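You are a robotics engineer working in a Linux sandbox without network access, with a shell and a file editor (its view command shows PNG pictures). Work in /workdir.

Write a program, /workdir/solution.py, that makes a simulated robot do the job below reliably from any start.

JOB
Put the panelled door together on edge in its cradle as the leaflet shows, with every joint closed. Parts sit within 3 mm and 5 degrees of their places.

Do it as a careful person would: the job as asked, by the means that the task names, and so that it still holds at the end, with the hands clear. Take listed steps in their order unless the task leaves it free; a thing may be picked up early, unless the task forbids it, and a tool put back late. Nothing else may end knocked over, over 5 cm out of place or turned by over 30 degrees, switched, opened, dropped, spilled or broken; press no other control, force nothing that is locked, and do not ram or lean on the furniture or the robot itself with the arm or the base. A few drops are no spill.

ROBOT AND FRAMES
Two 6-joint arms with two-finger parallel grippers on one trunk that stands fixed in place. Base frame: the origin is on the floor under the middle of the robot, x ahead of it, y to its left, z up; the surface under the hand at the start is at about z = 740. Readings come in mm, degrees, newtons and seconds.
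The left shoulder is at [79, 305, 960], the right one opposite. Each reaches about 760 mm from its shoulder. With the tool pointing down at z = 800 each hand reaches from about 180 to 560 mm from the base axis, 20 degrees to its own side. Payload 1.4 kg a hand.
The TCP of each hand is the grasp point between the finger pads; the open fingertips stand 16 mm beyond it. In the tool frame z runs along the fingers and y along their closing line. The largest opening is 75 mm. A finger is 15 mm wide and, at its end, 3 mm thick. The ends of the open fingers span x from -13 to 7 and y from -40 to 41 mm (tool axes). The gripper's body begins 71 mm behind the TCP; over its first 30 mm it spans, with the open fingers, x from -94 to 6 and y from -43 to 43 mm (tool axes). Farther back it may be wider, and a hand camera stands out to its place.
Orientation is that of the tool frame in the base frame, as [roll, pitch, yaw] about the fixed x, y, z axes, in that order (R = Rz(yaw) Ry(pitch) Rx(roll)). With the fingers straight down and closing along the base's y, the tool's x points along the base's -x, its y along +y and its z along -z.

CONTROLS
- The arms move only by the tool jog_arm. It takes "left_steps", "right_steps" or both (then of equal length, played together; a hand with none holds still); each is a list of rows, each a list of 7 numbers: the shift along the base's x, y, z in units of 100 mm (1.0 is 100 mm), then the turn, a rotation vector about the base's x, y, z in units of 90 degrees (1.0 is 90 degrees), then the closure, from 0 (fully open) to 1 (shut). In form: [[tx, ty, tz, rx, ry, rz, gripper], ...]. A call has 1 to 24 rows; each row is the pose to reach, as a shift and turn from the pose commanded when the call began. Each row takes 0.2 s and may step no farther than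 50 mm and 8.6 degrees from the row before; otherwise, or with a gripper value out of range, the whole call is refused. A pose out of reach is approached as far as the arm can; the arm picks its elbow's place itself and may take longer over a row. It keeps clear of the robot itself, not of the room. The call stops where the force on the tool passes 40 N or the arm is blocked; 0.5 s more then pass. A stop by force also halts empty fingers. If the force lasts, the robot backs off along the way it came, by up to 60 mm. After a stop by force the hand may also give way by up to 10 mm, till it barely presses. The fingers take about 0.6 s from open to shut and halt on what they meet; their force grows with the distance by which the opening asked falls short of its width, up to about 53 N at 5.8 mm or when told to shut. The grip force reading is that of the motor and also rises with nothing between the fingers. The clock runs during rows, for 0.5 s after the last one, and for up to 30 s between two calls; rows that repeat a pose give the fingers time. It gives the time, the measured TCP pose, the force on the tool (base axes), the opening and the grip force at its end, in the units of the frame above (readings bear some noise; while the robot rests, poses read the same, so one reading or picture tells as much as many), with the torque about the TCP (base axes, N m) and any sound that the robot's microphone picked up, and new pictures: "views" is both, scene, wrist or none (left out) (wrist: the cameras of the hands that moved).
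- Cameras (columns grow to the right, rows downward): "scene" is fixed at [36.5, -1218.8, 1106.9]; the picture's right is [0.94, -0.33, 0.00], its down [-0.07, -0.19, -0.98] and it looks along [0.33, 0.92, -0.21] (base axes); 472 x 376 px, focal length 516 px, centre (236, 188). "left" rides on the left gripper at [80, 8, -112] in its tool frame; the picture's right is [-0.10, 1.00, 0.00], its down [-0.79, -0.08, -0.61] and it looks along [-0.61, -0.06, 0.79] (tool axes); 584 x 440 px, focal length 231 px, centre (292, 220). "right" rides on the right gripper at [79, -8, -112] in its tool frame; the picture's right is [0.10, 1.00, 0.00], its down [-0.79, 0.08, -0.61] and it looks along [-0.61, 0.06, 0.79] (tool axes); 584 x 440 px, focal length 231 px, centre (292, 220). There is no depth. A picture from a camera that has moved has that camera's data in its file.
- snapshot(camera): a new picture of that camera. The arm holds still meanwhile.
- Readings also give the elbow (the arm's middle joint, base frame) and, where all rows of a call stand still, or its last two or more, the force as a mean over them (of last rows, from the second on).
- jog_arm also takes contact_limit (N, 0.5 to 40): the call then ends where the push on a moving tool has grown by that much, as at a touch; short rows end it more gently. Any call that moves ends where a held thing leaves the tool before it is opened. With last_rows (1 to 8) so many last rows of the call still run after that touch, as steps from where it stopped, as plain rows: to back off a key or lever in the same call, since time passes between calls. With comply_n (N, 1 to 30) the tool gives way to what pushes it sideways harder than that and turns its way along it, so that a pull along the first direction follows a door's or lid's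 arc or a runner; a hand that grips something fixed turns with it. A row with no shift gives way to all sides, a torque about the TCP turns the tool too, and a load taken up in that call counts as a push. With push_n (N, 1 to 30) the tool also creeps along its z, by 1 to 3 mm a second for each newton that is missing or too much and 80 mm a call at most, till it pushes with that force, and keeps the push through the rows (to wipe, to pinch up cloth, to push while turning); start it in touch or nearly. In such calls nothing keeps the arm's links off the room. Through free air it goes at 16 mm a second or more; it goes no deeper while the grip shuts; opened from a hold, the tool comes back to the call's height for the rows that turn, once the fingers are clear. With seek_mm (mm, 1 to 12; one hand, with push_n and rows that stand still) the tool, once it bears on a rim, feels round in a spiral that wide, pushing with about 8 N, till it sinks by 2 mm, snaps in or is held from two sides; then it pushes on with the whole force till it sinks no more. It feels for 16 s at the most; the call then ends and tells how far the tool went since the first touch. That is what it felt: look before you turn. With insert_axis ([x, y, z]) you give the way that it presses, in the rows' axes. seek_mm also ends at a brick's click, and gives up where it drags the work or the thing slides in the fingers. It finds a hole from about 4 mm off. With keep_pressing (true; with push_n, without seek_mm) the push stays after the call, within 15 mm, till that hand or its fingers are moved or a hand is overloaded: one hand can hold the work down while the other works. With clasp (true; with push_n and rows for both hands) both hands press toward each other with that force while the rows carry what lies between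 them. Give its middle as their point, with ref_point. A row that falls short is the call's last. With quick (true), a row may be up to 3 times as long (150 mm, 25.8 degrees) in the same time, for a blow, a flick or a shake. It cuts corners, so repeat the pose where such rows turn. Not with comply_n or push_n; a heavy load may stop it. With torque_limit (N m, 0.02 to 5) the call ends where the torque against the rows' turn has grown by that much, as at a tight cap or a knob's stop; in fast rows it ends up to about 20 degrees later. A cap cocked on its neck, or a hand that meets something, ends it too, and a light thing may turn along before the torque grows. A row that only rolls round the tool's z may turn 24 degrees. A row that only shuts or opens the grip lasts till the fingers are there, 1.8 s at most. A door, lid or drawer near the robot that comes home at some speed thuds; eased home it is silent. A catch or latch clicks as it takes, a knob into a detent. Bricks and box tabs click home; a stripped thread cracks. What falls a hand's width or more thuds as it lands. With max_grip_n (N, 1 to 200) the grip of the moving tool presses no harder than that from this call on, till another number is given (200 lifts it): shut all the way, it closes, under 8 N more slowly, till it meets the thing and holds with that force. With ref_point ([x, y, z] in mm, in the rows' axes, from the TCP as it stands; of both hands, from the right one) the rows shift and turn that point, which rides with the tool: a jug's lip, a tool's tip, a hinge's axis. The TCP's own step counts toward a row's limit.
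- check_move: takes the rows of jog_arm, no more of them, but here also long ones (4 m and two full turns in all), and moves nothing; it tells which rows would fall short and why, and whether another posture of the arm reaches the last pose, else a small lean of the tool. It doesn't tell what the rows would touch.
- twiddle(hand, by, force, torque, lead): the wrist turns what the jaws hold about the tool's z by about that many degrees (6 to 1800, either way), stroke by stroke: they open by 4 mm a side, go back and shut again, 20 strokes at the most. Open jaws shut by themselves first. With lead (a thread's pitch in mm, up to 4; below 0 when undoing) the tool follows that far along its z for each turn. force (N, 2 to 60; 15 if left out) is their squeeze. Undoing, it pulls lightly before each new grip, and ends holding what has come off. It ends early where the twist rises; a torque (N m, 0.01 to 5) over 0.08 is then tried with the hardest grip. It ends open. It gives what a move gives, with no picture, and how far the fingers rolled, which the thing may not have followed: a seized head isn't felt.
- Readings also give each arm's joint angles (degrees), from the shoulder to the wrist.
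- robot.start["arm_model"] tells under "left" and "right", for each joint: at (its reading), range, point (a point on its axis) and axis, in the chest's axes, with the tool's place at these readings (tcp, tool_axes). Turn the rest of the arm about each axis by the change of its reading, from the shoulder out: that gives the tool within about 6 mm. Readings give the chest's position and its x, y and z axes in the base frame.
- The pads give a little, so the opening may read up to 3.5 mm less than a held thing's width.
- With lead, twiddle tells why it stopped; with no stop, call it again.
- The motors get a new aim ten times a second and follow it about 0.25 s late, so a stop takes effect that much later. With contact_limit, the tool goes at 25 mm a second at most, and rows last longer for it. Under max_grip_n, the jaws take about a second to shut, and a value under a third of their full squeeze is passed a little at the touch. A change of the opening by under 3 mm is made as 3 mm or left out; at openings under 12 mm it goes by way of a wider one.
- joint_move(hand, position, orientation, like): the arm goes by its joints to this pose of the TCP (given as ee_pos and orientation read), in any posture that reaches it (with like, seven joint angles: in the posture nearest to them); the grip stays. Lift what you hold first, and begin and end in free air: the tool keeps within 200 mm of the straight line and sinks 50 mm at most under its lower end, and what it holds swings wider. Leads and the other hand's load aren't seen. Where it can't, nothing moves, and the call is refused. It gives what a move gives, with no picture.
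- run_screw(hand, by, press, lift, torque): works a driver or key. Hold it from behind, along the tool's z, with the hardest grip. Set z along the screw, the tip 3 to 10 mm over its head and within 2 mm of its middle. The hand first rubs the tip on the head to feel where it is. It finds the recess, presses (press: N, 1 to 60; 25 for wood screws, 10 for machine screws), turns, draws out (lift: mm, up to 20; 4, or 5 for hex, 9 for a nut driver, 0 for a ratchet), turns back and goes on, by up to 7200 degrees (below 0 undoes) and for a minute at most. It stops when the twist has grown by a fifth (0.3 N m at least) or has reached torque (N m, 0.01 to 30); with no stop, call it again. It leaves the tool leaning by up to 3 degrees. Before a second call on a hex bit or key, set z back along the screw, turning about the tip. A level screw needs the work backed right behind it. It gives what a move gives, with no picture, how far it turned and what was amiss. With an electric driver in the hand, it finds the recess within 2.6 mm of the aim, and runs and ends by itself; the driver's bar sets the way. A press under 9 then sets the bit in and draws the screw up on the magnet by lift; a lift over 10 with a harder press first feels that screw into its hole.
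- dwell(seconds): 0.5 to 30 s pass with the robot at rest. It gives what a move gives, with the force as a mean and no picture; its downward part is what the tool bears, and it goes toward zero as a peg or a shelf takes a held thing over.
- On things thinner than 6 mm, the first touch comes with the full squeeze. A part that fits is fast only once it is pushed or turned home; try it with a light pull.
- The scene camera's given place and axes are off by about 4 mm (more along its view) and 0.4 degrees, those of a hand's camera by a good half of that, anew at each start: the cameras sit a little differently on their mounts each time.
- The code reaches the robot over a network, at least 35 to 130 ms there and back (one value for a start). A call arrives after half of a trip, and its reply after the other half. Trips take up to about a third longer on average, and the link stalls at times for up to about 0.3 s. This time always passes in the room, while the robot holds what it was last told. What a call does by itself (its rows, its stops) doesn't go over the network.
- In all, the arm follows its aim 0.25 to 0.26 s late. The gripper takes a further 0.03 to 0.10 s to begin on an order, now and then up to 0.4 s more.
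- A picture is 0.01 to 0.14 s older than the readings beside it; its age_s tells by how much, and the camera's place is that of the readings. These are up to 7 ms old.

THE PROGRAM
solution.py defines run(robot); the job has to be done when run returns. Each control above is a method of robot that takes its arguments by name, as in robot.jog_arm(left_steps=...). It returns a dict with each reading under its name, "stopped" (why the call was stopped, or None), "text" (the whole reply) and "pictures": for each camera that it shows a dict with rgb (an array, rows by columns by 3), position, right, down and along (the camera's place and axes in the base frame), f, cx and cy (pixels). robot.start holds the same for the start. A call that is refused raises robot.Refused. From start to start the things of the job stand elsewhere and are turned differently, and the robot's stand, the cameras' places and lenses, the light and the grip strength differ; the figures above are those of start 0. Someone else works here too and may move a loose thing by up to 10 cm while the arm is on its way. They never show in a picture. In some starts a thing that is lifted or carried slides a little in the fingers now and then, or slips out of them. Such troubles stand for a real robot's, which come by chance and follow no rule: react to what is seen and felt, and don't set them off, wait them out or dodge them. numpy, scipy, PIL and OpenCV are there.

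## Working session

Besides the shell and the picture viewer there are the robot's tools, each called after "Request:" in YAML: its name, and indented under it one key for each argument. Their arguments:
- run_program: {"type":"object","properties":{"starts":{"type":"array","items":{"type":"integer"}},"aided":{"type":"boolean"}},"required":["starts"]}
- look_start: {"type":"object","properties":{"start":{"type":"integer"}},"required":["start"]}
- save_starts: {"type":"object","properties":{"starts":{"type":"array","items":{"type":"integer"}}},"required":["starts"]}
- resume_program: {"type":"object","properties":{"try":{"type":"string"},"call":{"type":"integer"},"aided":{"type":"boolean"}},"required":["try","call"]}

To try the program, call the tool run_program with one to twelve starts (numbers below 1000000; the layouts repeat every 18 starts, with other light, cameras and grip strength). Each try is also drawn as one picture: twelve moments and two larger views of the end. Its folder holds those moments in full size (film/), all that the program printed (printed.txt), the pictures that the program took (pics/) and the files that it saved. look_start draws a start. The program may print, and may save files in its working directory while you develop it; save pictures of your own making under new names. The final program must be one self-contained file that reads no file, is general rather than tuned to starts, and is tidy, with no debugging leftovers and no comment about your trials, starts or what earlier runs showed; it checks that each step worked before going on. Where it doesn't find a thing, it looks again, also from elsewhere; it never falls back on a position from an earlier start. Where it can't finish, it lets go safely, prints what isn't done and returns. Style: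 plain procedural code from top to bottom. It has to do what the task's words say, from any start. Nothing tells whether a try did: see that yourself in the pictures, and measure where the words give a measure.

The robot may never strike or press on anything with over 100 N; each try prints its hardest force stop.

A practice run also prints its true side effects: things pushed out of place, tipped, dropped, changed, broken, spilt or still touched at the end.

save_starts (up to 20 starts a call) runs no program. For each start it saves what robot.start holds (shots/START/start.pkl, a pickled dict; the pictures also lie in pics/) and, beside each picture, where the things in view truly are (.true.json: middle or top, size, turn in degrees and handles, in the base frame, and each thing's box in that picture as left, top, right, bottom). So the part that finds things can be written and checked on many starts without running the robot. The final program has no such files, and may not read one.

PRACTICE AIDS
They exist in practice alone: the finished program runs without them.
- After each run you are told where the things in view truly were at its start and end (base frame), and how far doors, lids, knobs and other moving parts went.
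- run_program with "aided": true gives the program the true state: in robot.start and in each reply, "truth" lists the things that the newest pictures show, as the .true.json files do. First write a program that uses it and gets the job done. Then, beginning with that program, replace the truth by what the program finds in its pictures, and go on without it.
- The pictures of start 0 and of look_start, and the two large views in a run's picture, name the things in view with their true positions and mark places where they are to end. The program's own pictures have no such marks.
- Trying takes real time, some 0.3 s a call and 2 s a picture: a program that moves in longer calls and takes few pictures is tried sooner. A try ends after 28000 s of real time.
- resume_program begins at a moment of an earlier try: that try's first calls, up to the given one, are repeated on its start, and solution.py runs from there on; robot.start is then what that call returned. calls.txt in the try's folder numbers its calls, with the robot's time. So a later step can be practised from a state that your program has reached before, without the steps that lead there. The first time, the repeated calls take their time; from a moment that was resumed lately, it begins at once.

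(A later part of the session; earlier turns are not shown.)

```bash
cd /workdir; cat src/g_work.py
```

```text
# ---------------------------------------------------------------- taking parts

def reach_for(S, name, hand, G, opening):
    """Brings open fingers to the pose G on a part. Tells whether the part was still in its place."""
    planned = where(S, name)
    set_fingers(S, hand, opening)
    travel(S, hand, solve(S, hand, backed(planned @ G, 45)))
    for distance in (22, 0):
        view = look(S, hand)
        if name in STICKS + STILES and not S.things[name].hand and name not in S.missing:
            along = EY if name in STILES else EZ
            refit(S, view, name, pose(None, np.outer((-18, -9, 9, 18), along)), np.r_[0.1 + 3 * along, 0.1, 0.1, 0.1])
        if name in S.in_holder and name in view["lost"]:
            S.missing = S.missing | S.in_holder | {"holder"}
        if name in S.missing or np.linalg.norm((where(S, name) - planned)[:3, 3]) > 14:
            return False
        settle(S, hand, backed(where(S, name) @ G, distance), 1.5)
    return True


def close_on(S, name, hand, G):
    """Shuts a hand on a part. Tells whether the part now lies between its pads."""
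    width = GRIP_WIDTH[KINDS[name]]
    S.failures.append((name, hand, where(S, name) @ G))
    if not reach_for(S, name, hand, G, width + 18):
        return False
    set_fingers(S, hand, 0)
    if name in RAILS and abs(S.arms[hand].width - GRIP_WIDTH["muntin"] + 0.6) < 1.2 and not S.things[name].hand and "muntin" not in S.done:
        swap(S, name, "muntin")
        S.unsure = S.unsure | {name}
    if name in S.unsure or not width - (7.5 if name in PANELS else 5.5) < S.arms[hand].width < width + 2.5:
        set_fingers(S, hand, width + 18)
        glide(S, hand, backed(hand_pose(S, hand), 45))
        return False
    S.failures.pop()
    T = hand_pose(S, hand)
    off = inv(T) @ where(S, name) @ G
    off = twist(np.r_[off[:3, 3], turn_of(off)] * (1, 0, 1, 0, 1, 0))
    define(S, name, T @ off @ inv(G), (2.5, 0.4, 2.5, 1, 1.5, 0.7), hand_state(S, hand)[1], hand, T)
    S.arms[hand].holds, S.in_holder = name, S.in_holder - {name}
    return True


def turn_round(S, name):
    """Turns a part that can't be taken as it lies, by pinching it askew. A panel turns its holder along."""
    things = S.in_holder | {"holder"} if name in S.in_holder else {name}
    so_far, opening = S.holder_turn * (name in PANELS), GRIP_WIDTH[KINDS[name]] + 30
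    before, options = where(S, min(things, key=len)), []
    G, dislike = all_grasps(KINDS[name])
    for angle in np.array([-24, -16, -8, 8, 16, 24]) - so_far:
        trial, cost = fork(S), abs(angle + so_far) / 8
        for thing in things:
            define(trial, thing, turned(where(S, thing), angle * EZ, where(S, name)[:3, 3]), 0.1)
        if name not in PANELS and gap(part_balls(name, where(trial, name)), pose(None, 5 * EZ), obstacles(S, skip=name)) < 3:
            continue
        for part in sorted(things - {"holder"}):
            plan = plan_part(trial, part)
            cost += plan.cost if plan else np.inf if part == name else 30
            define(trial, part, seat(S, part), 0.1)
        poses = where(S, name) @ G
        poses[:, :3, :3] = rot(angle * EZ) @ poses[:, :3, :3]
        for hand in HANDS if np.isfinite(cost) and 4 < abs(angle) < 30 else ():
            take_cost, has_room = takings(S, name, hand, poses, opening)
            take_cost += np.linalg.norm((poses - where(S, name))[:, :2, 3], axis=1) / 20
            options += [(cost + take_cost[k], hand, poses[k], angle) for k, in cheapest(take_cost + dislike, has_room, 1)]
    if not options:
        raise Trouble(f"no hand can bring the {name} to its place")
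    _, hand, T, angle = min(options, key=lambda option: option[0])
    park(S, OTHER[hand])
    if reach_for(S, name, hand, inv(where(S, name)) @ T, opening):
        for less in (8, 14, 20, 26, 32, 38, 75, 12):
            set_fingers(S, hand, opening - less)
        for thing in things:
            define(S, thing, turned(where(S, thing), angle * EZ, T[:3, 3]), (5, 5, 0.2, 0.2, 0.2, 4))
        S.missing, S.holder_turn = S.missing | things, S.holder_turn + angle * (name in PANELS)
        glide(S, hand, backed(hand_pose(S, hand), 45))
        find_missing(S)
        if name in PANELS:
            S.holder_turn += turn_of(where(S, "holder") @ inv(before))[2] - angle


def free_panel(S, name, hand):
    """Draws a panel out of its slot, or leaves it there again if the holder comes along. Tells whether it is out."""
    low, holder = hand_pose(S, hand), where(S, "holder")
    leant = turned(low, -1.5 * np.sign(SLOTS[name][0, 3]) * holder[:3, 1], apply(where(S, name), foot_of(name)))
    move(S, hand, postures(S, hand, [shifted(leant, up * EZ) for up in (0, 0, 8, 16, 26, 36)]))
    settle(S, hand, shifted(leant, 34 * EZ), 4)
    loosen(S, "holder", (2, 2, 0, 0, 0, 1.5))
    with suppress(NoWay):
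        view = go_look(S, [OTHER[hand]], corners(S, "holder"), 180, 480)
        refit(S, view, "holder", pose(None, np.outer((12, 22, 32), EZ)), (3, 3, 3, 2, 3, 2))
    park(S, OTHER[hand])
    if where(S, "holder")[2, 3] < TABLE + 8:
        return True
    define(S, "holder", holder, (5, 5, 0.2, 0.2, 0.2, 4))
    slide(S, name, low @ inv(grip_of(S, name)), -3 * EZ, 8)
    slotted = hand_pose(S, hand)[2, 3] < low[2, 3] + 8
    if slotted:
        let_go(S, name)
        S.in_holder = S.in_holder | {name}
    else:
        settle(S, hand, shifted(low, 45 * EZ), 4)
    S.missing = S.missing | S.in_holder | {"holder"}
    return not slotted


def fetch(S, name):
    """Picks a part up, unless a hand has it already. Gives the plan for it."""
    for _ in range(6):
        if not any(arm.holds for arm in S.arms.values()):
            sort_sticks(S)
        plan, in_holder = plan_part(S, name), name in S.in_holder
        if S.things[name].hand:
            if plan is None:
                raise Trouble(f"no hand can bring the {name} to its place")
            return plan
        if plan is None:
            turn_round(S, name)
            continue
        park(S, OTHER[plan.hand])
        if in_holder:
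            loosen(S, "holder", (1.5, 1.5, 0, 0, 0, 0.7))
        if not close_on(S, name, plan.hand, plan.grasp):
            continue
        if not in_holder:
            glide(S, plan.hand, shifted(hand_pose(S, plan.hand), 34 * EZ))
        if not in_holder or free_panel(S, name, plan.hand):
            look(S, plan.hand)
            return plan
    raise Trouble(f"I can't get hold of the {name}")


def hand_over(S, name, plan):
    giver, taker = plan.hand, plan.then.hand
    S.failures.append((name, giver, plan.place @ grip_of(S, name)))
    travel(S, giver, solve(S, giver, plan.place @ grip_of(S, name)))
    S.failures.pop()
    if name in PANELS:
        loosen(S, name, (2, 0.1, 2, 0.3, 2, 0.3), hand_pose(S, giver))
        with suppress(NoWay):
            go_look(S, [taker], corners(S, name), 190, 330, np.outer(BOTH, where(S, name)[:3, 0]))
    if not close_on(S, name, taker, plan.then.grasp):
        raise Trouble(f"the {taker} hand didn't get the {name}")
    S.arms[giver].holds = None
    set_fingers(S, giver, GRIP_WIDTH[KINDS[name]] + 18)
    glide(S, giver, backed(hand_pose(S, giver), 55))
    look(S, giver)
    park(S, giver)


# ---------------------------------------------------------------- mating parts

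UNDER = {"first panel": ("first rail", "muntin"), "second panel": ("muntin", "second rail"), "top stile": RAILS}
PLAY_OF_FRAME = 12.0
TILT = 2.5


def offset(S, name, point):
    """How far a point of a part is from its place, in the door's axes."""
    return where(S, "cradle")[:3, :3].T @ (apply(where(S, name), point) - apply(seat(S, name), point))


def raised(S, name, up, aside=(0, 0)):
    return shifted(seat(S, name), where(S, "cradle")[:3, :3] @ (*aside, up))


def leaning(goal, pivot, shift, lean):
    """A part's pose, turned about its pivot and shifted from its goal, both in the goal's axes."""
    return goal @ pose(rot(lean), np.add(pivot, shift)) @ pose(None, -np.asarray(pivot, float))


def place(S, name, T, within=1.0, point=(0, 0, 0)):
    """Brings a held part through free air to a pose."""
    grip = grip_of(S, name)
    settle(S, S.things[name].hand, T @ grip, within, apply(inv(grip), point))


def springs(S, name, point):
    """How far each joint gives per N at a point of a held part, and how far the point gives."""
    hand = S.things[name].hand
    J = jacobian(hand, S.arms[hand].q, apply(where(S, name), point))[:3]
    give = np.degrees(J) / 1000 / STIFFNESS
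    return give, give @ J.T


def press(S, name, poses, force, point):
    """Leads a held part through poses while it pushes with a force at one of its points."""
    hand, grip = S.things[name].hand, grip_of(S, name)
    aims = lead(S, hand, postures(S, hand, [T @ grip for T in poses]))
    for share in (1, 0.8, 0.6, 0.4, 0):
        if send(S, hand, aims + share * np.asarray(force, float) @ springs(S, name, point)[0]) != UNREACHED:
            return
    raise NoWay(f"the {hand} hand {UNREACHED}")


def slide(S, name, T, force=(0, 0, 0), steps=4, point=(0, 0, 0)):
    press(S, name, [between(where(S, name), T, min(k / steps, 1)) for k in range(1, steps + 3)], force, point)


def creep(S, name, goal, push, point, floor=-np.inf):
    """Leads a part over its mates in short steps, pushing down at a point, and onward as hard as it takes.

    It ends where the point is level with its goal or is held back, or where the part has sunk to the floor."""
    way = (apply(goal, point) - apply(where(S, name), point)) * (1, 1, 0)
    way, onward = way / np.linalg.norm(way), 0.6 * (np.linalg.norm(way) > 6)
    for k in range(16):
        now = apply(where(S, name), point)
        miss = (apply(goal, point) - now) * (1, 1, 0)
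        if ends(S, name)[:, 2].max() < floor or onward > push + 3 or (k and miss @ way < 1.5):
            return
        target = now + miss / max(np.linalg.norm(miss) / 4, 1) - 1.5 * EZ
        press(S, name, [shifted(goal, target - apply(goal, point))] * 2, onward * way - push * EZ, point)
        onward += (target - apply(where(S, name), point)) @ way / (way @ springs(S, name, point)[1] @ way)


def bring(S, name, plan):
    """Carries a part to over its seat, and sets the other hand to watch. Gives the hands whose cameras see it."""
    hand, kind = plan.hand, KINDS[name]
    grip, half = grip_of(S, name), MODELS[kind]["high"][0, 1]
    above = leaning(seat(S, name), foot_of(name), (0, 0, DEPTH[kind] + 26), (0, -LEAN.get(kind, 0), 0))
    travel(S, hand, solve(S, hand, above @ grip))
    loosen(S, name, (2, 0.1, 2, 0.3, 2, 0.3), hand_pose(S, hand))
    look(S, hand)
    points = apply(raised(S, name, DEPTH[kind]), foot_of(name) + np.array(
        [(x, y, z) for x in (-11, 11) for y in (-half, 0, half) for z in (-8, 2, 25)]))
    across = np.cross(EZ, points.mean(0) - camera_state(S, {"hand": hand})[0][:3, 3])
    faces = 0.9 * np.outer(BOTH, across / np.linalg.norm(across)) + 0.44 * EZ
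    lowest = raised(S, name, plan.height) @ grip
    later = [body for T in (lowest, withdrawn(kind, lowest)) for body in arm_bodies(S, hand, solve(S, hand, T))]
    try:
        go_look(S, [OTHER[hand]], points, 130 + half / 3, 330, faces, later)
    except NoWay:
        return [hand]
    return [hand, OTHER[hand]]


def sway(S, amount):
    """Takes the parts that are in the door to be at their seats, but leaning by about so many degrees."""
    carrier, pitch = "cradle", 0.05
    for name in [name for name in SEATS if name in S.done]:
        T = seat(S, name)
        define(S, name, T, (0.3, 0.4, 0.25, pitch, 0.15 + amount, 0.1), thing_state(S, carrier)[1], frame=T @ pose(None, foot_of(name)))
        carrier, pitch = name if name in STILES else carrier, 0.1 + amount / 2


def watch(S, eyes, amount=0.6):
    sway(S, amount)
    for hand in eyes:
        look(S, hand)


def cradle_stile(S, name, eyes):
    """Leads the stile into the cradle, which has no chamfer: one edge first, against an end and a side, then upright."""
    corner = np.array([-10, 140, -18])

    def at(roll, pitch, x, y, z):
        return leaning(seat(S, name), corner, (x - 0.5, 0.5 - y, z), (-pitch, -roll, 0))

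    for up in (29, 25):
        place(S, name, at(16, 3, 4.5, 8, up), 1.5, corner)
        watch(S, eyes)
    slide(S, name, at(16, 3, 4, 8, 15), -EZ, 3, corner * EZ)
    for y in (8, -7):
        creep(S, name, at(16, 3, 3.5, y, 15), 1.5, corner * EZ)
    down = (0, 0, 0.5, 0.5, -1), (0, 0, -6), 6
    for T, force, steps in (((16, -0.5, 2, -2, 15.5), (0, 5, -2), 4), ((16, 0, -2, -1, 15.5), (-2, 3, -2), 3),
                            ((0, 0, -1, -1, 11), (-2, 2, -2), 8), down):
        slide(S, name, at(*T), force, steps, corner * EZ)
    watch(S, eyes)
    if np.diff(ends(S, name)[:, 2])[0] > 10:
        for T, force, steps in (((0, 3, 0.5, -1, 7), (0, 7, -1), 4), ((0, 2, 0.5, -1, 5), (0, 4, -5), 3), down):
            slide(S, name, at(*T), force, steps, corner * EZ)
        watch(S, eyes)
    return ends(S, name)[:, 2].max() < DEPTH[name] - 5


def wiggle(S, name, T, push, sway=2.5):
    """Pushes a part down toward a pose while the push circles, so that it slips off edges."""
    angles = np.arange(12) * np.pi / 3
    forces = np.c_[sway * np.cos(angles), sway * np.sin(angles), np.full(12, -push)]
    press(S, name, [T] * 14, [*forces, -push * EZ, -push * EZ], foot_of(name))


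def ends(S, name):
    """How far the two ends of a part's lower edge are from their places."""
    half = min(MODELS[KINDS[name]]["high"][0, 1], 122) * (name not in STICKS)
    return np.array([offset(S, name, foot_of(name) + s * half * EY) for s in BOTH])


def mouths(S, name):
    """How far the two ends of a part's lower edge are from the openings under them, which sway with the frame."""
    return ends(S, name) - (np.array([offset(S, stick, 75 * EZ) * (1, 1, 0) for stick in UNDER[name]]) if name in UNDER else 0)


def poke(S, name, bias, swing):
    """Lifts a part and sets it down on its mates. Each joint takes a run-up, so that it lags alike each time."""
    hand, grip, depth = S.things[name].hand, grip_of(S, name), DEPTH[KINDS[name]]
    top = depth + (28 if name in PANELS else 11)
    rise = np.linspace(0, top - ends(S, name)[:, 2].min(), 4)[1:]
    heights = [top, top, *np.arange(top, depth + 4, -4), *(depth + np.array([3, 1, -1, -3, -4, -4, -4]))]
    poses = [shifted(where(S, name), up * EZ) for up in rise]
    poses += [leaning(seat(S, name), foot_of(name), bias[:3] + up * EZ, bias[3:]) for up in heights]
    Q = postures(S, hand, [T @ grip for T in poses])
    Q[3:5] += swing
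    send(S, hand, lead(S, hand, Q))


def rub(S, name, point, far, home, sideways, push):
    """Leads a part that bears on its mates out to a pose and home again, pushing down at a point and aside on the way out."""
    out, back = np.r_[np.linspace(0, 1, 9)[1:], 1, 1], np.r_[np.linspace(1, 0, 6)[1:], 0, 0]
    poses = [between(where(S, name), far, s) for s in out] + [between(home, far, s) for s in back]
    aside = np.r_[out, np.maximum(2 * back - 1, 0)][:, None] * (seat(S, name)[:3, :3] @ sideways)
    press(S, name, poses, aside - push * EZ, point)


def coax_stick(S, name, attempt):
    """Rubs a tenon toward its mortise. Beside it, the tenon rides in the groove, which ends at a rail's mortise."""
    off = seat(S, name)[:3, :3].T @ (apply(where(S, name), foot_of(name)) - apply(seat(S, name), foot_of(name)))
    if attempt > 1 or abs(off[0]) > 3 or abs(off[1]) > 7:
        return False
    way = (-off * (1, 1, 0)) / np.linalg.norm(off[:2])
    if abs(off[0]) < 1.2:
        way = EY * (1 if name in RAILS and off[1] < 1.5 else -np.sign(off[1]) * (-1) ** (attempt * (abs(off[1]) < 1)))
    far, home = (leaning(seat(S, name), foot_of(name), shift + (off[2] - 1) * EZ, (0, 0, 0)) for shift in (1.5 * way, 0))
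    rub(S, name, foot_of(name), far, home, (3.5 + 1.5 * attempt) * way, 3)
    wiggle(S, name, raised(S, name, DEPTH["rail"] - 4), 7)
    return True


def coax_panel(S, name, attempt):
    """Sweeps a panel to and fro till first its lower corner, then the other one drops into its groove.

    The frame sways along, and slips under the panel at the ends of its play."""
    off, side, foot = mouths(S, name), leading_side(S, name), foot_of(name)
    miss, _, height = off[::side][0]
    if (abs(miss) > 4.5 and height > DEPTH["panel"] - 2) or np.abs(off[:, :2]).max() > 9 or height > DEPTH["panel"] + 10:
        return False
    for out in -np.sign(miss) * np.array([0, 1, -1, 1, 0]):
        goal = leaning(seat(S, name), foot, out * (PLAY_OF_FRAME + 4.5 + 1.5 * attempt) * EX, (-side * TILT, 2.5 * out, 1.5 * side * out))
        creep(S, name, goal, 2, foot, (DEPTH["panel"] - 5) * abs(out))
    return True


def coax_stile(S, name, attempt):
    """Sweeps the top stile across the frame till the tenons ride in its groove, and along till they find their mortises."""
    off, foot = mouths(S, name), foot_of(name)
    if np.abs(off[:, :2]).max() > 3.5 and off[:, 2].min() > DEPTH[name] - 1.5:
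        return False
    for x, y in -np.sign(off.mean(0)[:2]) * np.array([(0, 0), (1, 0), (-1, 0), (0, 1), (0, -1), (0, 0)]):
        goal = leaning(seat(S, name), foot, (x * (PLAY_OF_FRAME + 2.5 + attempt), y * (9 + attempt), 0), (0, 2.5 * x, 0))
        high_end = np.clip(-12 * np.diff(ends(S, name)[:, 2]), -80, 80) * EY
        creep(S, name, goal, 5, foot + high_end, (DEPTH[name] - 4) * abs(x + y))
    return True


def leading_side(S, name):
    """The end of a part that is nearer to the hand."""
    return 1 if backed(grip_of(S, name), 20)[1, 3] > 0 else -1


def entered(S, name):
    off = mouths(S, name)
    return off[:, 2].max() < DEPTH[KINDS[name]] - 3 and np.abs(off[:, :2]).max() < (5 if name in STICKS else 7)


def enter(S, name, eyes):
    """Sets a part onto its mates, and corrects the aim by where it lands. Tells whether it has gone in."""
    hand, depth, foot = S.things[name].hand, DEPTH[KINDS[name]], foot_of(name)
    coax = coax_stick if name in STICKS else coax_panel if name in PANELS else coax_stile
    swing = np.where(jacobian(hand, S.arms[hand].q, apply(where(S, name), foot))[2] > -0.01, 0.7, -0.7)
    aim = np.array([0, 0.6 * (name in RAILS), 0, -TILT * leading_side(S, name) * (name in PANELS), 0, 0])
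    bias, lags = aim, []
    for k in range(7):
        poke(S, name, bias, swing)
        watch(S, eyes, 0.2)
        landing = inv(seat(S, name)) @ where(S, name)
        lags.append(np.r_[mouths(S, name).mean(0) @ SEATS[name][:3, :3] * (1, 1, 0), turn_of(landing)] - bias)
        bias = aim - np.clip(np.median(lags[1:][-3:] or lags, 0), -8, 8)
        for attempt in range(5):
            if entered(S, name):
                return True
            if attempt == 4 or ends(S, name)[:, 2].max() < depth - 6 or not coax(S, name, attempt):
                break
            watch(S, eyes)
    return False


def let_go(S, name):
    """Eases the push on a part, opens the fingers and draws the hand away."""
    hand, kind = S.things[name].hand, KINDS[name]
    arm = S.arms[hand]
    send(S, hand, [arm.q + arm.sag] * 2)
    T, rows = thing_state(S, name)
    define(S, name, T, 0.3, rows)
    arm.holds = None
    set_fingers(S, hand, GRIP_WIDTH[kind] + 14)
    send(S, hand, lead(S, hand, postures(S, hand, line(hand_pose(S, hand), withdrawn(kind, hand_pose(S, hand)), 6))))


def lower(S, name, plan, eyes):
    """Leads a part that has entered down to where the hand lets it go. Tells whether it has got there."""
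    if name in PANELS:
        for up in np.linspace(DEPTH["panel"], plan.height, 5)[1:]:
            slide(S, name, raised(S, name, up), (0, 0, -0.5), 6)
            watch(S, eyes)
        return np.all(np.abs(ends(S, name)) < (6, 6, 76))
    slide(S, name, raised(S, name, -1), (0, 0, -4), 4)
    for push in (12, 18, 24):
        wiggle(S, name, raised(S, name, -1), push)
        slide(S, name, raised(S, name, 0), (0, 0, -2), 1)
        watch(S, eyes)
        if np.all(np.abs(ends(S, name)) < (7, 5, 1.5 + (push > 20))):
            return True
    return False


def draw_out(S, name, eyes):
    """Lifts a part straight out of its seat."""
    for pull in (0, 3, 6):
        off, top = ends(S, name), DEPTH[KINDS[name]] + 10
        if off[:, 2].min() < top - 7:
            slide(S, name, raised(S, name, top, off.mean(0)[:2]), pull * EZ, int((top - off[:, 2].min()) / 8) + 2)
            watch(S, eyes[:pull])


def put_in(S, name, plan):
    T, rows = thing_state(S, name)
    define(S, name, T @ plan.flip, 0, rows, plan.hand)
    S.failures.append((name, plan.hand, seat(S, name) @ grip_of(S, name)))
    eyes = bring(S, name, plan)
    mate = cradle_stile if name == "bottom stile" else enter
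    for _ in range(3):
        if mate(S, name, eyes) and lower(S, name, plan, eyes):
            break
        draw_out(S, name, eyes)
    else:
        raise Trouble(f"the {name} doesn't go in")
    S.failures.pop()
    let_go(S, name)
    S.done.append(name)
    sway(S, 0)


def face_colours(S, view, name):
    """The colours that a view shows of the nearer face of a part in the door."""
    C, (depth, half, _) = camera_state(S, view)[0], MODELS[KINDS[name]]["high"][0]
    T = inv(C) @ seat(S, name)
    face = np.meshgrid(depth * np.sign(inv(T)[0, 3]), np.linspace(-0.7, 0.7, 7) * half, np.arange(-63, 64, 7))
    X = apply(T, np.stack(face, -1).reshape(-1, 3))
    colours, seen = sample(view, view["rgb"], X)
    return colours[seen & (cast(scene_from(S, view, C), X / X[:, 2:])[0] > X[:, 2] - 6)] + 1


def fills_bay(S, view, name):
    """Whether a panel's bay shows dark walnut beside the muntin's light wood."""
    walnut, ash = face_colours(S, view, name), face_colours(S, view, "muntin")
    if min(len(walnut), len(ash)) < 20:
        return False
    red, green, _ = (walnut / np.median(ash, 0)).T
    return np.mean((green < 0.75) & (red > 1.08 * green)) > 0.8


def check_door(S):
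    """Looks at the door, and takes the parts that aren't in their seats off the list of what is done."""
    doubts = set(S.done)
    for _ in range(4):
        sway(S, 0.1)
        newest = S.done[-1]
        loosen(S, newest, 1.5 * np.eye(6)[2])
        view = go_look(S, HANDS, np.vstack([corners(S, name) for name in S.done]), 190, 340, np.array([(-0.8, 0, 0.6), (0.8, 0, 0.6)]))
        for name in [name for name in S.done if name not in PANELS and (name == newest or name in view["lost"])]:
            refit(S, view, name, pose(None, np.arange(0, 25, 6)[:, None] * EZ), (1, 1, 2, 1.5, 1.5, 0.5))
        doubts = {name for name in doubts if not (fills_bay(S, view, name) if name in PANELS else
                                                  name in view["seen"] and ends(S, name)[:, 2].max() < 2)}
        if not doubts:
            return
    for name in doubts:
        S.done.remove(name)
        if name in view["lost"] or name in PANELS:
            lose(S, name)


# ---------------------------------------------------------------- the job

def back_off(S):
    """After some trouble: eases both arms, frees them from the work and takes the empty hands aside."""
    for hand, arm in sorted(S.arms.items(), key=lambda item: item[1].holds is not None):
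        with suppress(Trouble):
            send(S, hand, [arm.q + arm.sag] * 2)
        with suppress(Trouble):
            if arm.holds is None:
                set_fingers(S, hand, min(max(arm.width + 14, 45), 75))
            elif np.linalg.norm(offset(S, arm.holds, foot_of(arm.holds))[:2]) < 30:
                draw_out(S, arm.holds, [hand])
        with suppress(Trouble):
            move(S, hand, np.array(way_out(S, hand, arm.q)))
        with suppress(Trouble):
            look(S, hand)
            if arm.holds is None:
                park(S, hand)


def lay_down(S, hand):
    """Lays what a hand holds on a free spot of the table."""
    name, rng = S.arms[hand].holds, np.random.default_rng(0)
    balls, boxes = carried_balls(S, hand), obstacles(S, hand)
    R = Rot.from_euler("ZYZ", rng.uniform((-180, 90, -180), (180, 180, 180), (3000, 3)), degrees=True).as_matrix()
    T = pose(R, rng.uniform((250, -550, 0), (650, 550, 0), (len(R), 3)))
    T[:, 2, 3] = TABLE + 3 - (apply(T, balls[:, :3])[..., 2] - balls[:, 3]).min(1)
    T = T[np.argsort((T @ inv(grip_of(S, name)))[:, 2, 3])]
    for low in T[leeway(solve(S, hand, T)) > 8]:
        Q = solve(S, hand, shifted(low, np.array([[0], [30], [60]]) * EZ))
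        if leeway(Q).min() > 5 and np.all(clearance(S, hand, Q, balls, boxes) > (1, 25, 35)):
            travel(S, hand, Q[-1])
            glide(S, hand, low)
            let_go(S, name)
            return


def run(robot):
    S = new_state(robot)
    setbacks = 0
    while setbacks < 8 and len(S.done) < len(SEATS):
        count = len(S.done)
        try:
            name = next(name for name in (*(arm.holds for arm in S.arms.values()), *SEATS) if name and name not in S.done)
            plan = fetch(S, name)
            while plan.then:
                hand_over(S, name, plan)
                plan = plan.then
            put_in(S, name, plan)
            check_door(S)
            park_both(S)
        except (Trouble, robot.Refused) as trouble:
            print(f"Trying again: {trouble}.")
            back_off(S)
        setbacks += max(count + 1 - len(S.done), 0)
    for hand, arm in S.arms.items():
        with suppress(Trouble):
            if arm.holds:
                lay_down(S, hand)
            park(S, hand)
    left = [name for name in SEATS if name not in S.done]
    print("Not in place: " + ", ".join(left) + "." if left else "The door is together.")
```

```bash
cd /workdir; cat dev/hook.py; cat dev/watch.py; cat dev/pv.py; cat dev/base.py; cat dev/build.py; cat dev/stats.py; ls runs | tail -30; ls dev
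```

```text
import pickle as _pickle, copy as _copy, traceback as _tb
np.set_printoptions(precision=2,suppress=True,linewidth=200)
_LOG=[];_G=SimpleNamespace(out=None,calls=0,checks=0,t=0,cpu0=0,S=None)
def P(*a):
    if _G.out is None: _G.out=open('out.txt','w')
    _print(f'[{_G.calls}]',*a,file=_G.out,flush=True)
def _dump(S):
    d={k:v for k,v in vars(S).items() if k!='robot'}
    return _pickle.dumps(d)
class _Spy:
    def __init__(s,r): s.r=r;s.start=r.start;s.Refused=r.Refused
    def __getattr__(s,n):
        f=getattr(s.r,n)
        if n=='check_move':
            def c(**k):
                r=f(**k);_G.checks+=1
                if 'short' in r['text']: P('CHECK',r['text'][:150])
                return r
            return c
        def g(**k):
            st=_dump(_G.S) if _G.S is not None else None
            r=f(**k);_G.calls+=1;_G.t=r.get('t',_G.t)
            if st is not None and not r.get('pictures'): st=_pickle.dumps({a:b for a,b in _pickle.loads(st).items() if a!='P'})
            if len(_LOG)>0: _pickle.dump(_LOG.pop(),_G.log)
            if n!='snapshot': _G.last=r
            _LOG.append(dict(n=_G.calls,name=n,args=k,reply=r,S=st))
            if r.get('stopped'): P('STOPPED',r['stopped'])
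            return r
        return g
def _mark(S,tag):
    P('MARK',tag,f't={_G.t} cpu={_time.process_time()-_G.cpu0:.0f} real={_time.monotonic()-_G.t0:.0f} checks={_G.checks}')
    open(f'state_{_G.calls}.pkl','wb').write(_dump(S))
_run0=run;_new0=new_state
def new_state(robot):
    if _STATE is not None: _G.calls=_STATE[0];_G.S=SimpleNamespace(robot=robot,**_pickle.loads(_STATE[1]))
    else: _G.S=_new0(robot)
    return _G.S
def run(robot):
    _watchdog(2000);_G.log=open('log.pkl','wb');_G.cpu0=_time.process_time();_G.t0=_time.monotonic();_G.verbose=0
    try: _run0(_Spy(robot))
    except BaseException as e:
        P(_tb.format_exc());print('EXC',repr(e)[:200])
    _mark(_G.S,'end')
    _pickle.dump(_LOG.pop(),_G.log);_G.log.close()
    _sig.alarm(0)
_look0=look
def look(S,hand):
    v=_look0(S,hand)
    P('look',hand,' '.join(f"{n[:3]}{n[-3:]}:{a}/{b:.2f}" for n,(a,b) in v['seen'].items()),'LOST '+','.join(v['lost']) if v['lost'] else '')
    _LOG[-1]['after']=_dump(S)
    return v
_refit0=refit
def refit(S,view,name,*a):
    T=where(S,name);b=view['seen'].get(name);_refit0(S,view,name,*a)
    if view['seen'].get(name) is not b: P('REFIT',name,'%.2f>%.2f'%(b[1] if b else 0,view['seen'][name][1]),(inv(T)@where(S,name))[:3,3].round(1),turn_of(inv(T)@where(S,name)).round(1))
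_move0=move
def move(S,hand,Q):
    _move0(S,hand,Q);a=S.arms[hand]
    if getattr(_G,'verbose',1): P('move',hand,len(Q),'err',Q[-1]-a.q,'sag',a.sag)
def rel(S,name,point=(0,0,0)):
    T=inv(seat(S,name))@where(S,name)
    return "d=%.1f %.1f %.1f t=%.1f %.1f %.1f"%(*(apply(T,point)-point),*turn_of(T))
def force(S,h):
    r=_G.last
    return "F=%.0f %.0f %.0f w=%.1f"%(*(r.get(h+"_mean force") or r[h+"_force"]),r[h+"_width"])
def desc(o,goal=pose()):
    if not o: return '----NONE----'
    c=o.cost;hs=o.hand[0]
    while o.then: o=o.then;hs+=o.hand[0]
    g=inv(o.flip)@o.grasp;T=goal@g;z=T[:3,2]
    return f"{hs} c{c:.1f} p{g[1,3]:.0f},{g[2,3]:.0f} dir{np.degrees(np.arctan2(z[1],z[0])):.0f}/{np.degrees(np.arccos(-z[2])):.0f}{'u' if T[2,0]>.01 else ''} h{o.height:.0f}"
def _wrap(n,after):
    f=globals()[n]
    def g(S,*a,**k):
        r=f(S,*a,**k);after(S,r,*a,**k);return r
    globals()[n]=g
def _held(S): return ' | '.join(rel(S,a.holds,foot_of(a.holds))+' '+force(S,h) for h,a in S.arms.items() if a.holds)
_wrap('place',lambda S,r,*a,**k:P('place',_held(S)))
_creep0=creep
def creep(S,name,goal,push,point,*a):
    _G.cr=[];_creep0(S,name,goal,push,point,*a);c=_G.cr;_G.cr=None
    if c: P('creep to %.0f,%.0f:'%tuple((inv(seat(S,name))@goal@np.r_[foot_of(name),1])[:2]),' '.join(c))
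def _pr(S,r,n,ps,F,p,**k):
    if getattr(_G,'cr',None) is None: P('press',np.array(F,float).reshape(-1,3)[-1],_held(S))
    else: e=ends(S,n);_G.cr.append('[%.0f,%.0f>%.0f,%.0f|%.0f,%.0f]'%(*F[:2],*e.mean(0)[:2],*(e[:,2]-DEPTH[KINDS[n]])))
_wrap('press',_pr)
_wrap('rub',lambda S,r,n,p,far,home,F,push:P('rub',F,p[1]))
_wrap('poke',lambda S,r,n,b,*a:P('poke',b.round(1),_held(S)))
def _tips(S):
    if not any(a.holds in PANELS+('top stile',) for a in S.arms.values()): return ''
    n=next(a.holds for a in S.arms.values() if a.holds)
    return 'm '+' | '.join('%.1f,%.1f,%.1f'%tuple(m) for m in mouths(S,n)[::leading_side(S,n)])+' tips '+' '.join('%.1f,%.1f'%tuple(offset(S,n,(0,0,75))[:2]) for n in ('first rail','muntin','second rail'))
_wrap('watch',lambda S,r,*a,**k:P('   watch',_held(S),_tips(S)))
_wrap('plan_part',lambda S,r,n,*a,**k:P('plan',n,desc(r,seat(S,n))))
_wrap('close_on',lambda S,r,n,h,*a,**k:P('hold',n,h,r,force(S,h)))
_wrap('turn_round',lambda S,r,n:P('MARK turn',n,S.holder_turn))
_wrap('free_panel',lambda S,r,n,h:P('MARK freed',r,where(S,'holder')[:3,3],(inv(where(S,'holder'))@where(S,n))[:3,3]))
_wrap('sort_sticks',lambda S,r,*a:_mark(S,'sorted'))
_wrap('fetch',lambda S,r,n:_mark(S,'fetched '+n))
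_wrap('hand_over',lambda S,r,n,*a:_mark(S,'handed'))
_wrap('check_door',lambda S,r:_mark(S,'checked %d '%len(S.done)+' '.join('%.1f/%.1f'%tuple(ends(S,n)[:,2]) for n in S.done[-1:])))
_print=print
def print(*a,**k): _print(*a,**k);P('MARK PRINT',*a)
_back0=back_off
def back_off(S):
    P('TRACE',' < '.join(f'{f.name}:{f.lineno}' for f in _tb.extract_tb(_sys.exc_info()[2])[::-1] if f.name!='g'));_back0(S)

for _n in ('coax_panel','coax_stile'): _wrap(_n,lambda S,r,*a:r and P('coaxed'))
_wrap('enter',lambda S,r,n,*a:P('TRIAL',n,r))
import os as _os, threading as _th, time as _time, sys as _sys, signal as _sig
class _Timeout(BaseException): pass
def _watchdog(limit):
    def f():
        t0=_time.monotonic()
        e=_th.Event()
        while _time.monotonic()-t0<limit+40: e.wait(2)
        print('WATCHDOG kill',flush=True); _os._exit(3)
    _th.Thread(target=f,daemon=True).start()
    def g(*a): raise _Timeout()
    try:
        _sig.signal(_sig.SIGALRM,g); _sig.alarm(int(limit))
    except Exception as e: print('no alarm',e)
# pv.py RUN call,call,... [cols] [scale] [crop u0,v0,u1,v1 in upright picture] : pictures with overlay
exec(open('/workdir/dev/base.py').read())
def load(run,only=None):
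    f=open(f'/workdir/runs/{run}/log.pkl','rb');o=[]
    for _ in range(99999):
        try: l=pickle.load(f)
        except EOFError: break
        o+=[a for a in (l if isinstance(l,list) else [l]) if only is None or a['n'] in only]
    return o
def state(l,key='after'):
    S=SimpleNamespace(**pickle.loads(l.get(key) or l['S']))
    S.robot=SimpleNamespace(start={'pictures':l['reply']['pictures']},snapshot=lambda camera:l['reply'])
    return S,take_view(S,l['args']['camera'])
if __name__=='__main__':
    L={l["n"]:l for l in load(sys.argv[1])};ims=[];sc=float(sys.argv[4]) if len(sys.argv)>4 else 1
    for k in sys.argv[2].split(','):
        raw=k.endswith('r');l=L[int(k.rstrip('r'))];S,v=state(l)
        im=overlay(S,v,s=sc) if not raw else np.ascontiguousarray(cv2.resize((255*(v['rgb']/255)**.8).astype('u1'),None,fx=sc,fy=sc,interpolation=cv2.INTER_CUBIC)[::-1,::-1])
        if len(sys.argv)>5: a,b,c,d=[int(float(t)*sc) for t in sys.argv[5].split(',')];im=np.ascontiguousarray(im[b:d,a:c])
        cv2.putText(im,k,(5,20),0,.7,(255,255,0),2);ims.append(im)
    sheet(ims,int(sys.argv[3]) if len(sys.argv)>3 else 3,'/workdir/dev/s.png')
import pickle,json,sys,time,glob,os
sys.path.insert(0,'/workdir/dev');from sheet import sheet
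from lay import CR,things
for _f in sorted(glob.glob('/workdir/src/*.py')): exec(compile(open(_f).read(),_f,'exec'))
np.set_printoptions(precision=2,suppress=True,linewidth=200)
def truth_world(s,ts=None):
    W={'cradle':pose(None,(*CR[s%18],740))};n={'rail':0,'panel':0};A=rot(-90*EZ)
    for t in ts or things(s%18):
        R=rot(t['yaw']*EZ);c=t['centre']
        if t['name']=='ash stile': W['top stile' if t['tilt']>90 else 'bottom stile']=pose(R@A,c)
        if t['name']=='ash muntin': W['muntin']=pose(R@rot(90*EX)@A,c)
        if t['name']=='ash rail':
            T=pose(R@rot(90*EX)@A,c)
            if T[1,1]<0: T=T@pose(rot(180*EZ))
            W[('first','second')[n['rail']]+' rail']=T;n['rail']+=1
        if t['name']=='walnut panel': W[('first','second')[n['panel']]+' panel']=pose(R@A,c);n['panel']+=1
    if 'second panel' in W:
        a,b=W['first panel'],W['second panel'];W['holder']=pose(a[:3,:3],(*(a[:2,3]+b[:2,3])/2,740))
    return W
def overlay(S,view,names=None,s=2,gam=.8):
    C=camera_state(S,view)[0];order=list(S.things)
    ed=visible_edges(view,scene_from(S,view,C),[order.index(n) for n in names or order],4)
    im=cv2.resize((255*(view['rgb']/255)**gam).astype('u1'),None,fx=s,fy=s,interpolation=cv2.INTER_CUBIC)
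    if len(ed['uv']):
        pl,st=edge_profiles(view,ed,4);q=nearest_edges(pl,st,.9)[1][:,(pl.shape[1]-1)//2]
        for uv,k in zip(ed['uv'],q): cv2.circle(im,tuple(np.round(((uv+.5)*s-.5)*16).astype(int)),12,(0,255,255) if k>.3 else (255,0,0),-1,cv2.LINE_AA,4)
    return np.ascontiguousarray(im[::-1,::-1])
import sys,glob,base64,zlib
# build.py EXPERIMENT [RUN CALL]
src=''.join(open(f).read() for f in sorted(glob.glob('/workdir/src/*.py')))
if sys.argv[1]=='final': open('/workdir/solution.py','w').write(src);sys.exit()
st='_STATE=None\n'
if len(sys.argv)>2:
    b=open(f'/workdir/runs/{sys.argv[2]}/state_{sys.argv[3]}.pkl','rb').read()
    st=f'import base64,zlib\n_STATE=({sys.argv[3]},zlib.decompress(base64.b64decode("{base64.b64encode(zlib.compress(b)).decode()}")))\n'
open('/workdir/solution.py','w').write(src+'\n'+open('/workdir/dev/watch.py').read()+open('/workdir/dev/hook.py').read()+st+open(f'/workdir/dev/{sys.argv[1]}.py').read())
# stats.py GLOB : per part, sequence of pokes (P), rocks/wiggles (r), plunge beside (!), | = trouble
import sys,glob,re
for d in sorted(p for g in sys.argv[1:] for p in glob.glob('/workdir/runs/'+g)):
    cur=None;o={};end='?';prev=''
    for l in open(d+'/out.txt'):
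        m=re.search(r'MARK fetched (.*?) t=',l)
        if m: cur=m.group(1);o.setdefault(cur,'')
        if 'MARK handed' in l and cur: o[cur]+='h'
        if 'PRINT Trying' in l: o[cur]=o.get(cur,'')+'|'
        if 'PRINT The door' in l: end='OK'
        if 'PRINT Not in' in l: end='FAIL'
        if 'MARK end' in l: end+=' '+l.split('t=')[1].split('.')[0]+'s'
        if cur is None: continue
        if '] poke' in l: o[cur]+='P'
        if '] rub' in l: o[cur]+='s'
        if '] coaxed' in l: o[cur]+='c'
        if '] TRIAL' in l: o[cur]+='/' if 'True' in l else 'X'
        m=re.search(r'press \[\s*(\S+)\s+(\S+)\s+(\S+)\s*\]',l)
        if m and float(m.group(3)) in(-3.5,-5) and 'bottom' not in cur: o[cur]+='r'
        if m and float(m.group(3)) in(-12,-18,-24): o[cur]+='w'
    print(d.split('/')[-1],'L%-2d'%(int(d.split('start')[1])%18),end,' '.join(f"{(k or 'srv')[:1]+(k or 'srv').split()[-1][:1]}:{v}" for k,v in o.items()))
032_start47
032_start52
032_start55
032_start62
032_start67
035_start44
036_start54
036_start56
036_start57
036_start58
036_start59
036_start60
036_start61
036_start64
036_start65
036_start68
036_start80
036_start85
037_start108
037_start109
037_start110
037_start111
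037_start112
037_start113
037_start114
037_start115
037_start116
037_start117
037_start118
037_start119
a0.txt
a1.txt
base.py
build.py
c.py
cal1.py
cal2.py
cal3.py
cal4.py
cam
cand_0.pkl
cand_1.pkl
ent.sh
ex10.py
ex11.py
ex12.py
ex13.py
ex14.py
ex15.py
ex16.py
ex2.py
ex3.py
ex4.py
ex5.py
ex6.py
ex7.py
ex8.py
ex9.py
hook.py
kin0.py
kp.py
lay.py
mk_survey.py
mock.py
mock0.py
mock2.py
models0.py
o.sh
ortho.py
ov.py
ov0.png
ov1.png
ov2.png
ov3.png
ov4.png
ov5.png
pv.py
reach.py
s.png
s1.png
sheet.py
stand.py
stats.py
sub.py
sv
sv.py
t1.py
t10.py
t11.py
t12.py
t13.py
t14.py
t15.py
t16.py
t17.py
t18.py
t19.py
t2.py
t20.py
t21.py
t22.py
t23.py
t24.py
t25.py
t26.py
t27.py
t28.py
t29.py
t3.py
t30.py
t31.py
t32.py
t33.py
t34.py
t35.py
t36.py
t37.py
t38.py
t39.py
t4.py
t40.py
t41.py
t42.py
t43.py
t44.py
t45.py
t46.py
t47.py
t48.py
t49.py
t5.py
t50.py
t51.py
t52.py
t53.py
t54.py
t55.py
t56.py
t57.py
t6.py
t7.py
t8.py
t9.py
watch.py
```

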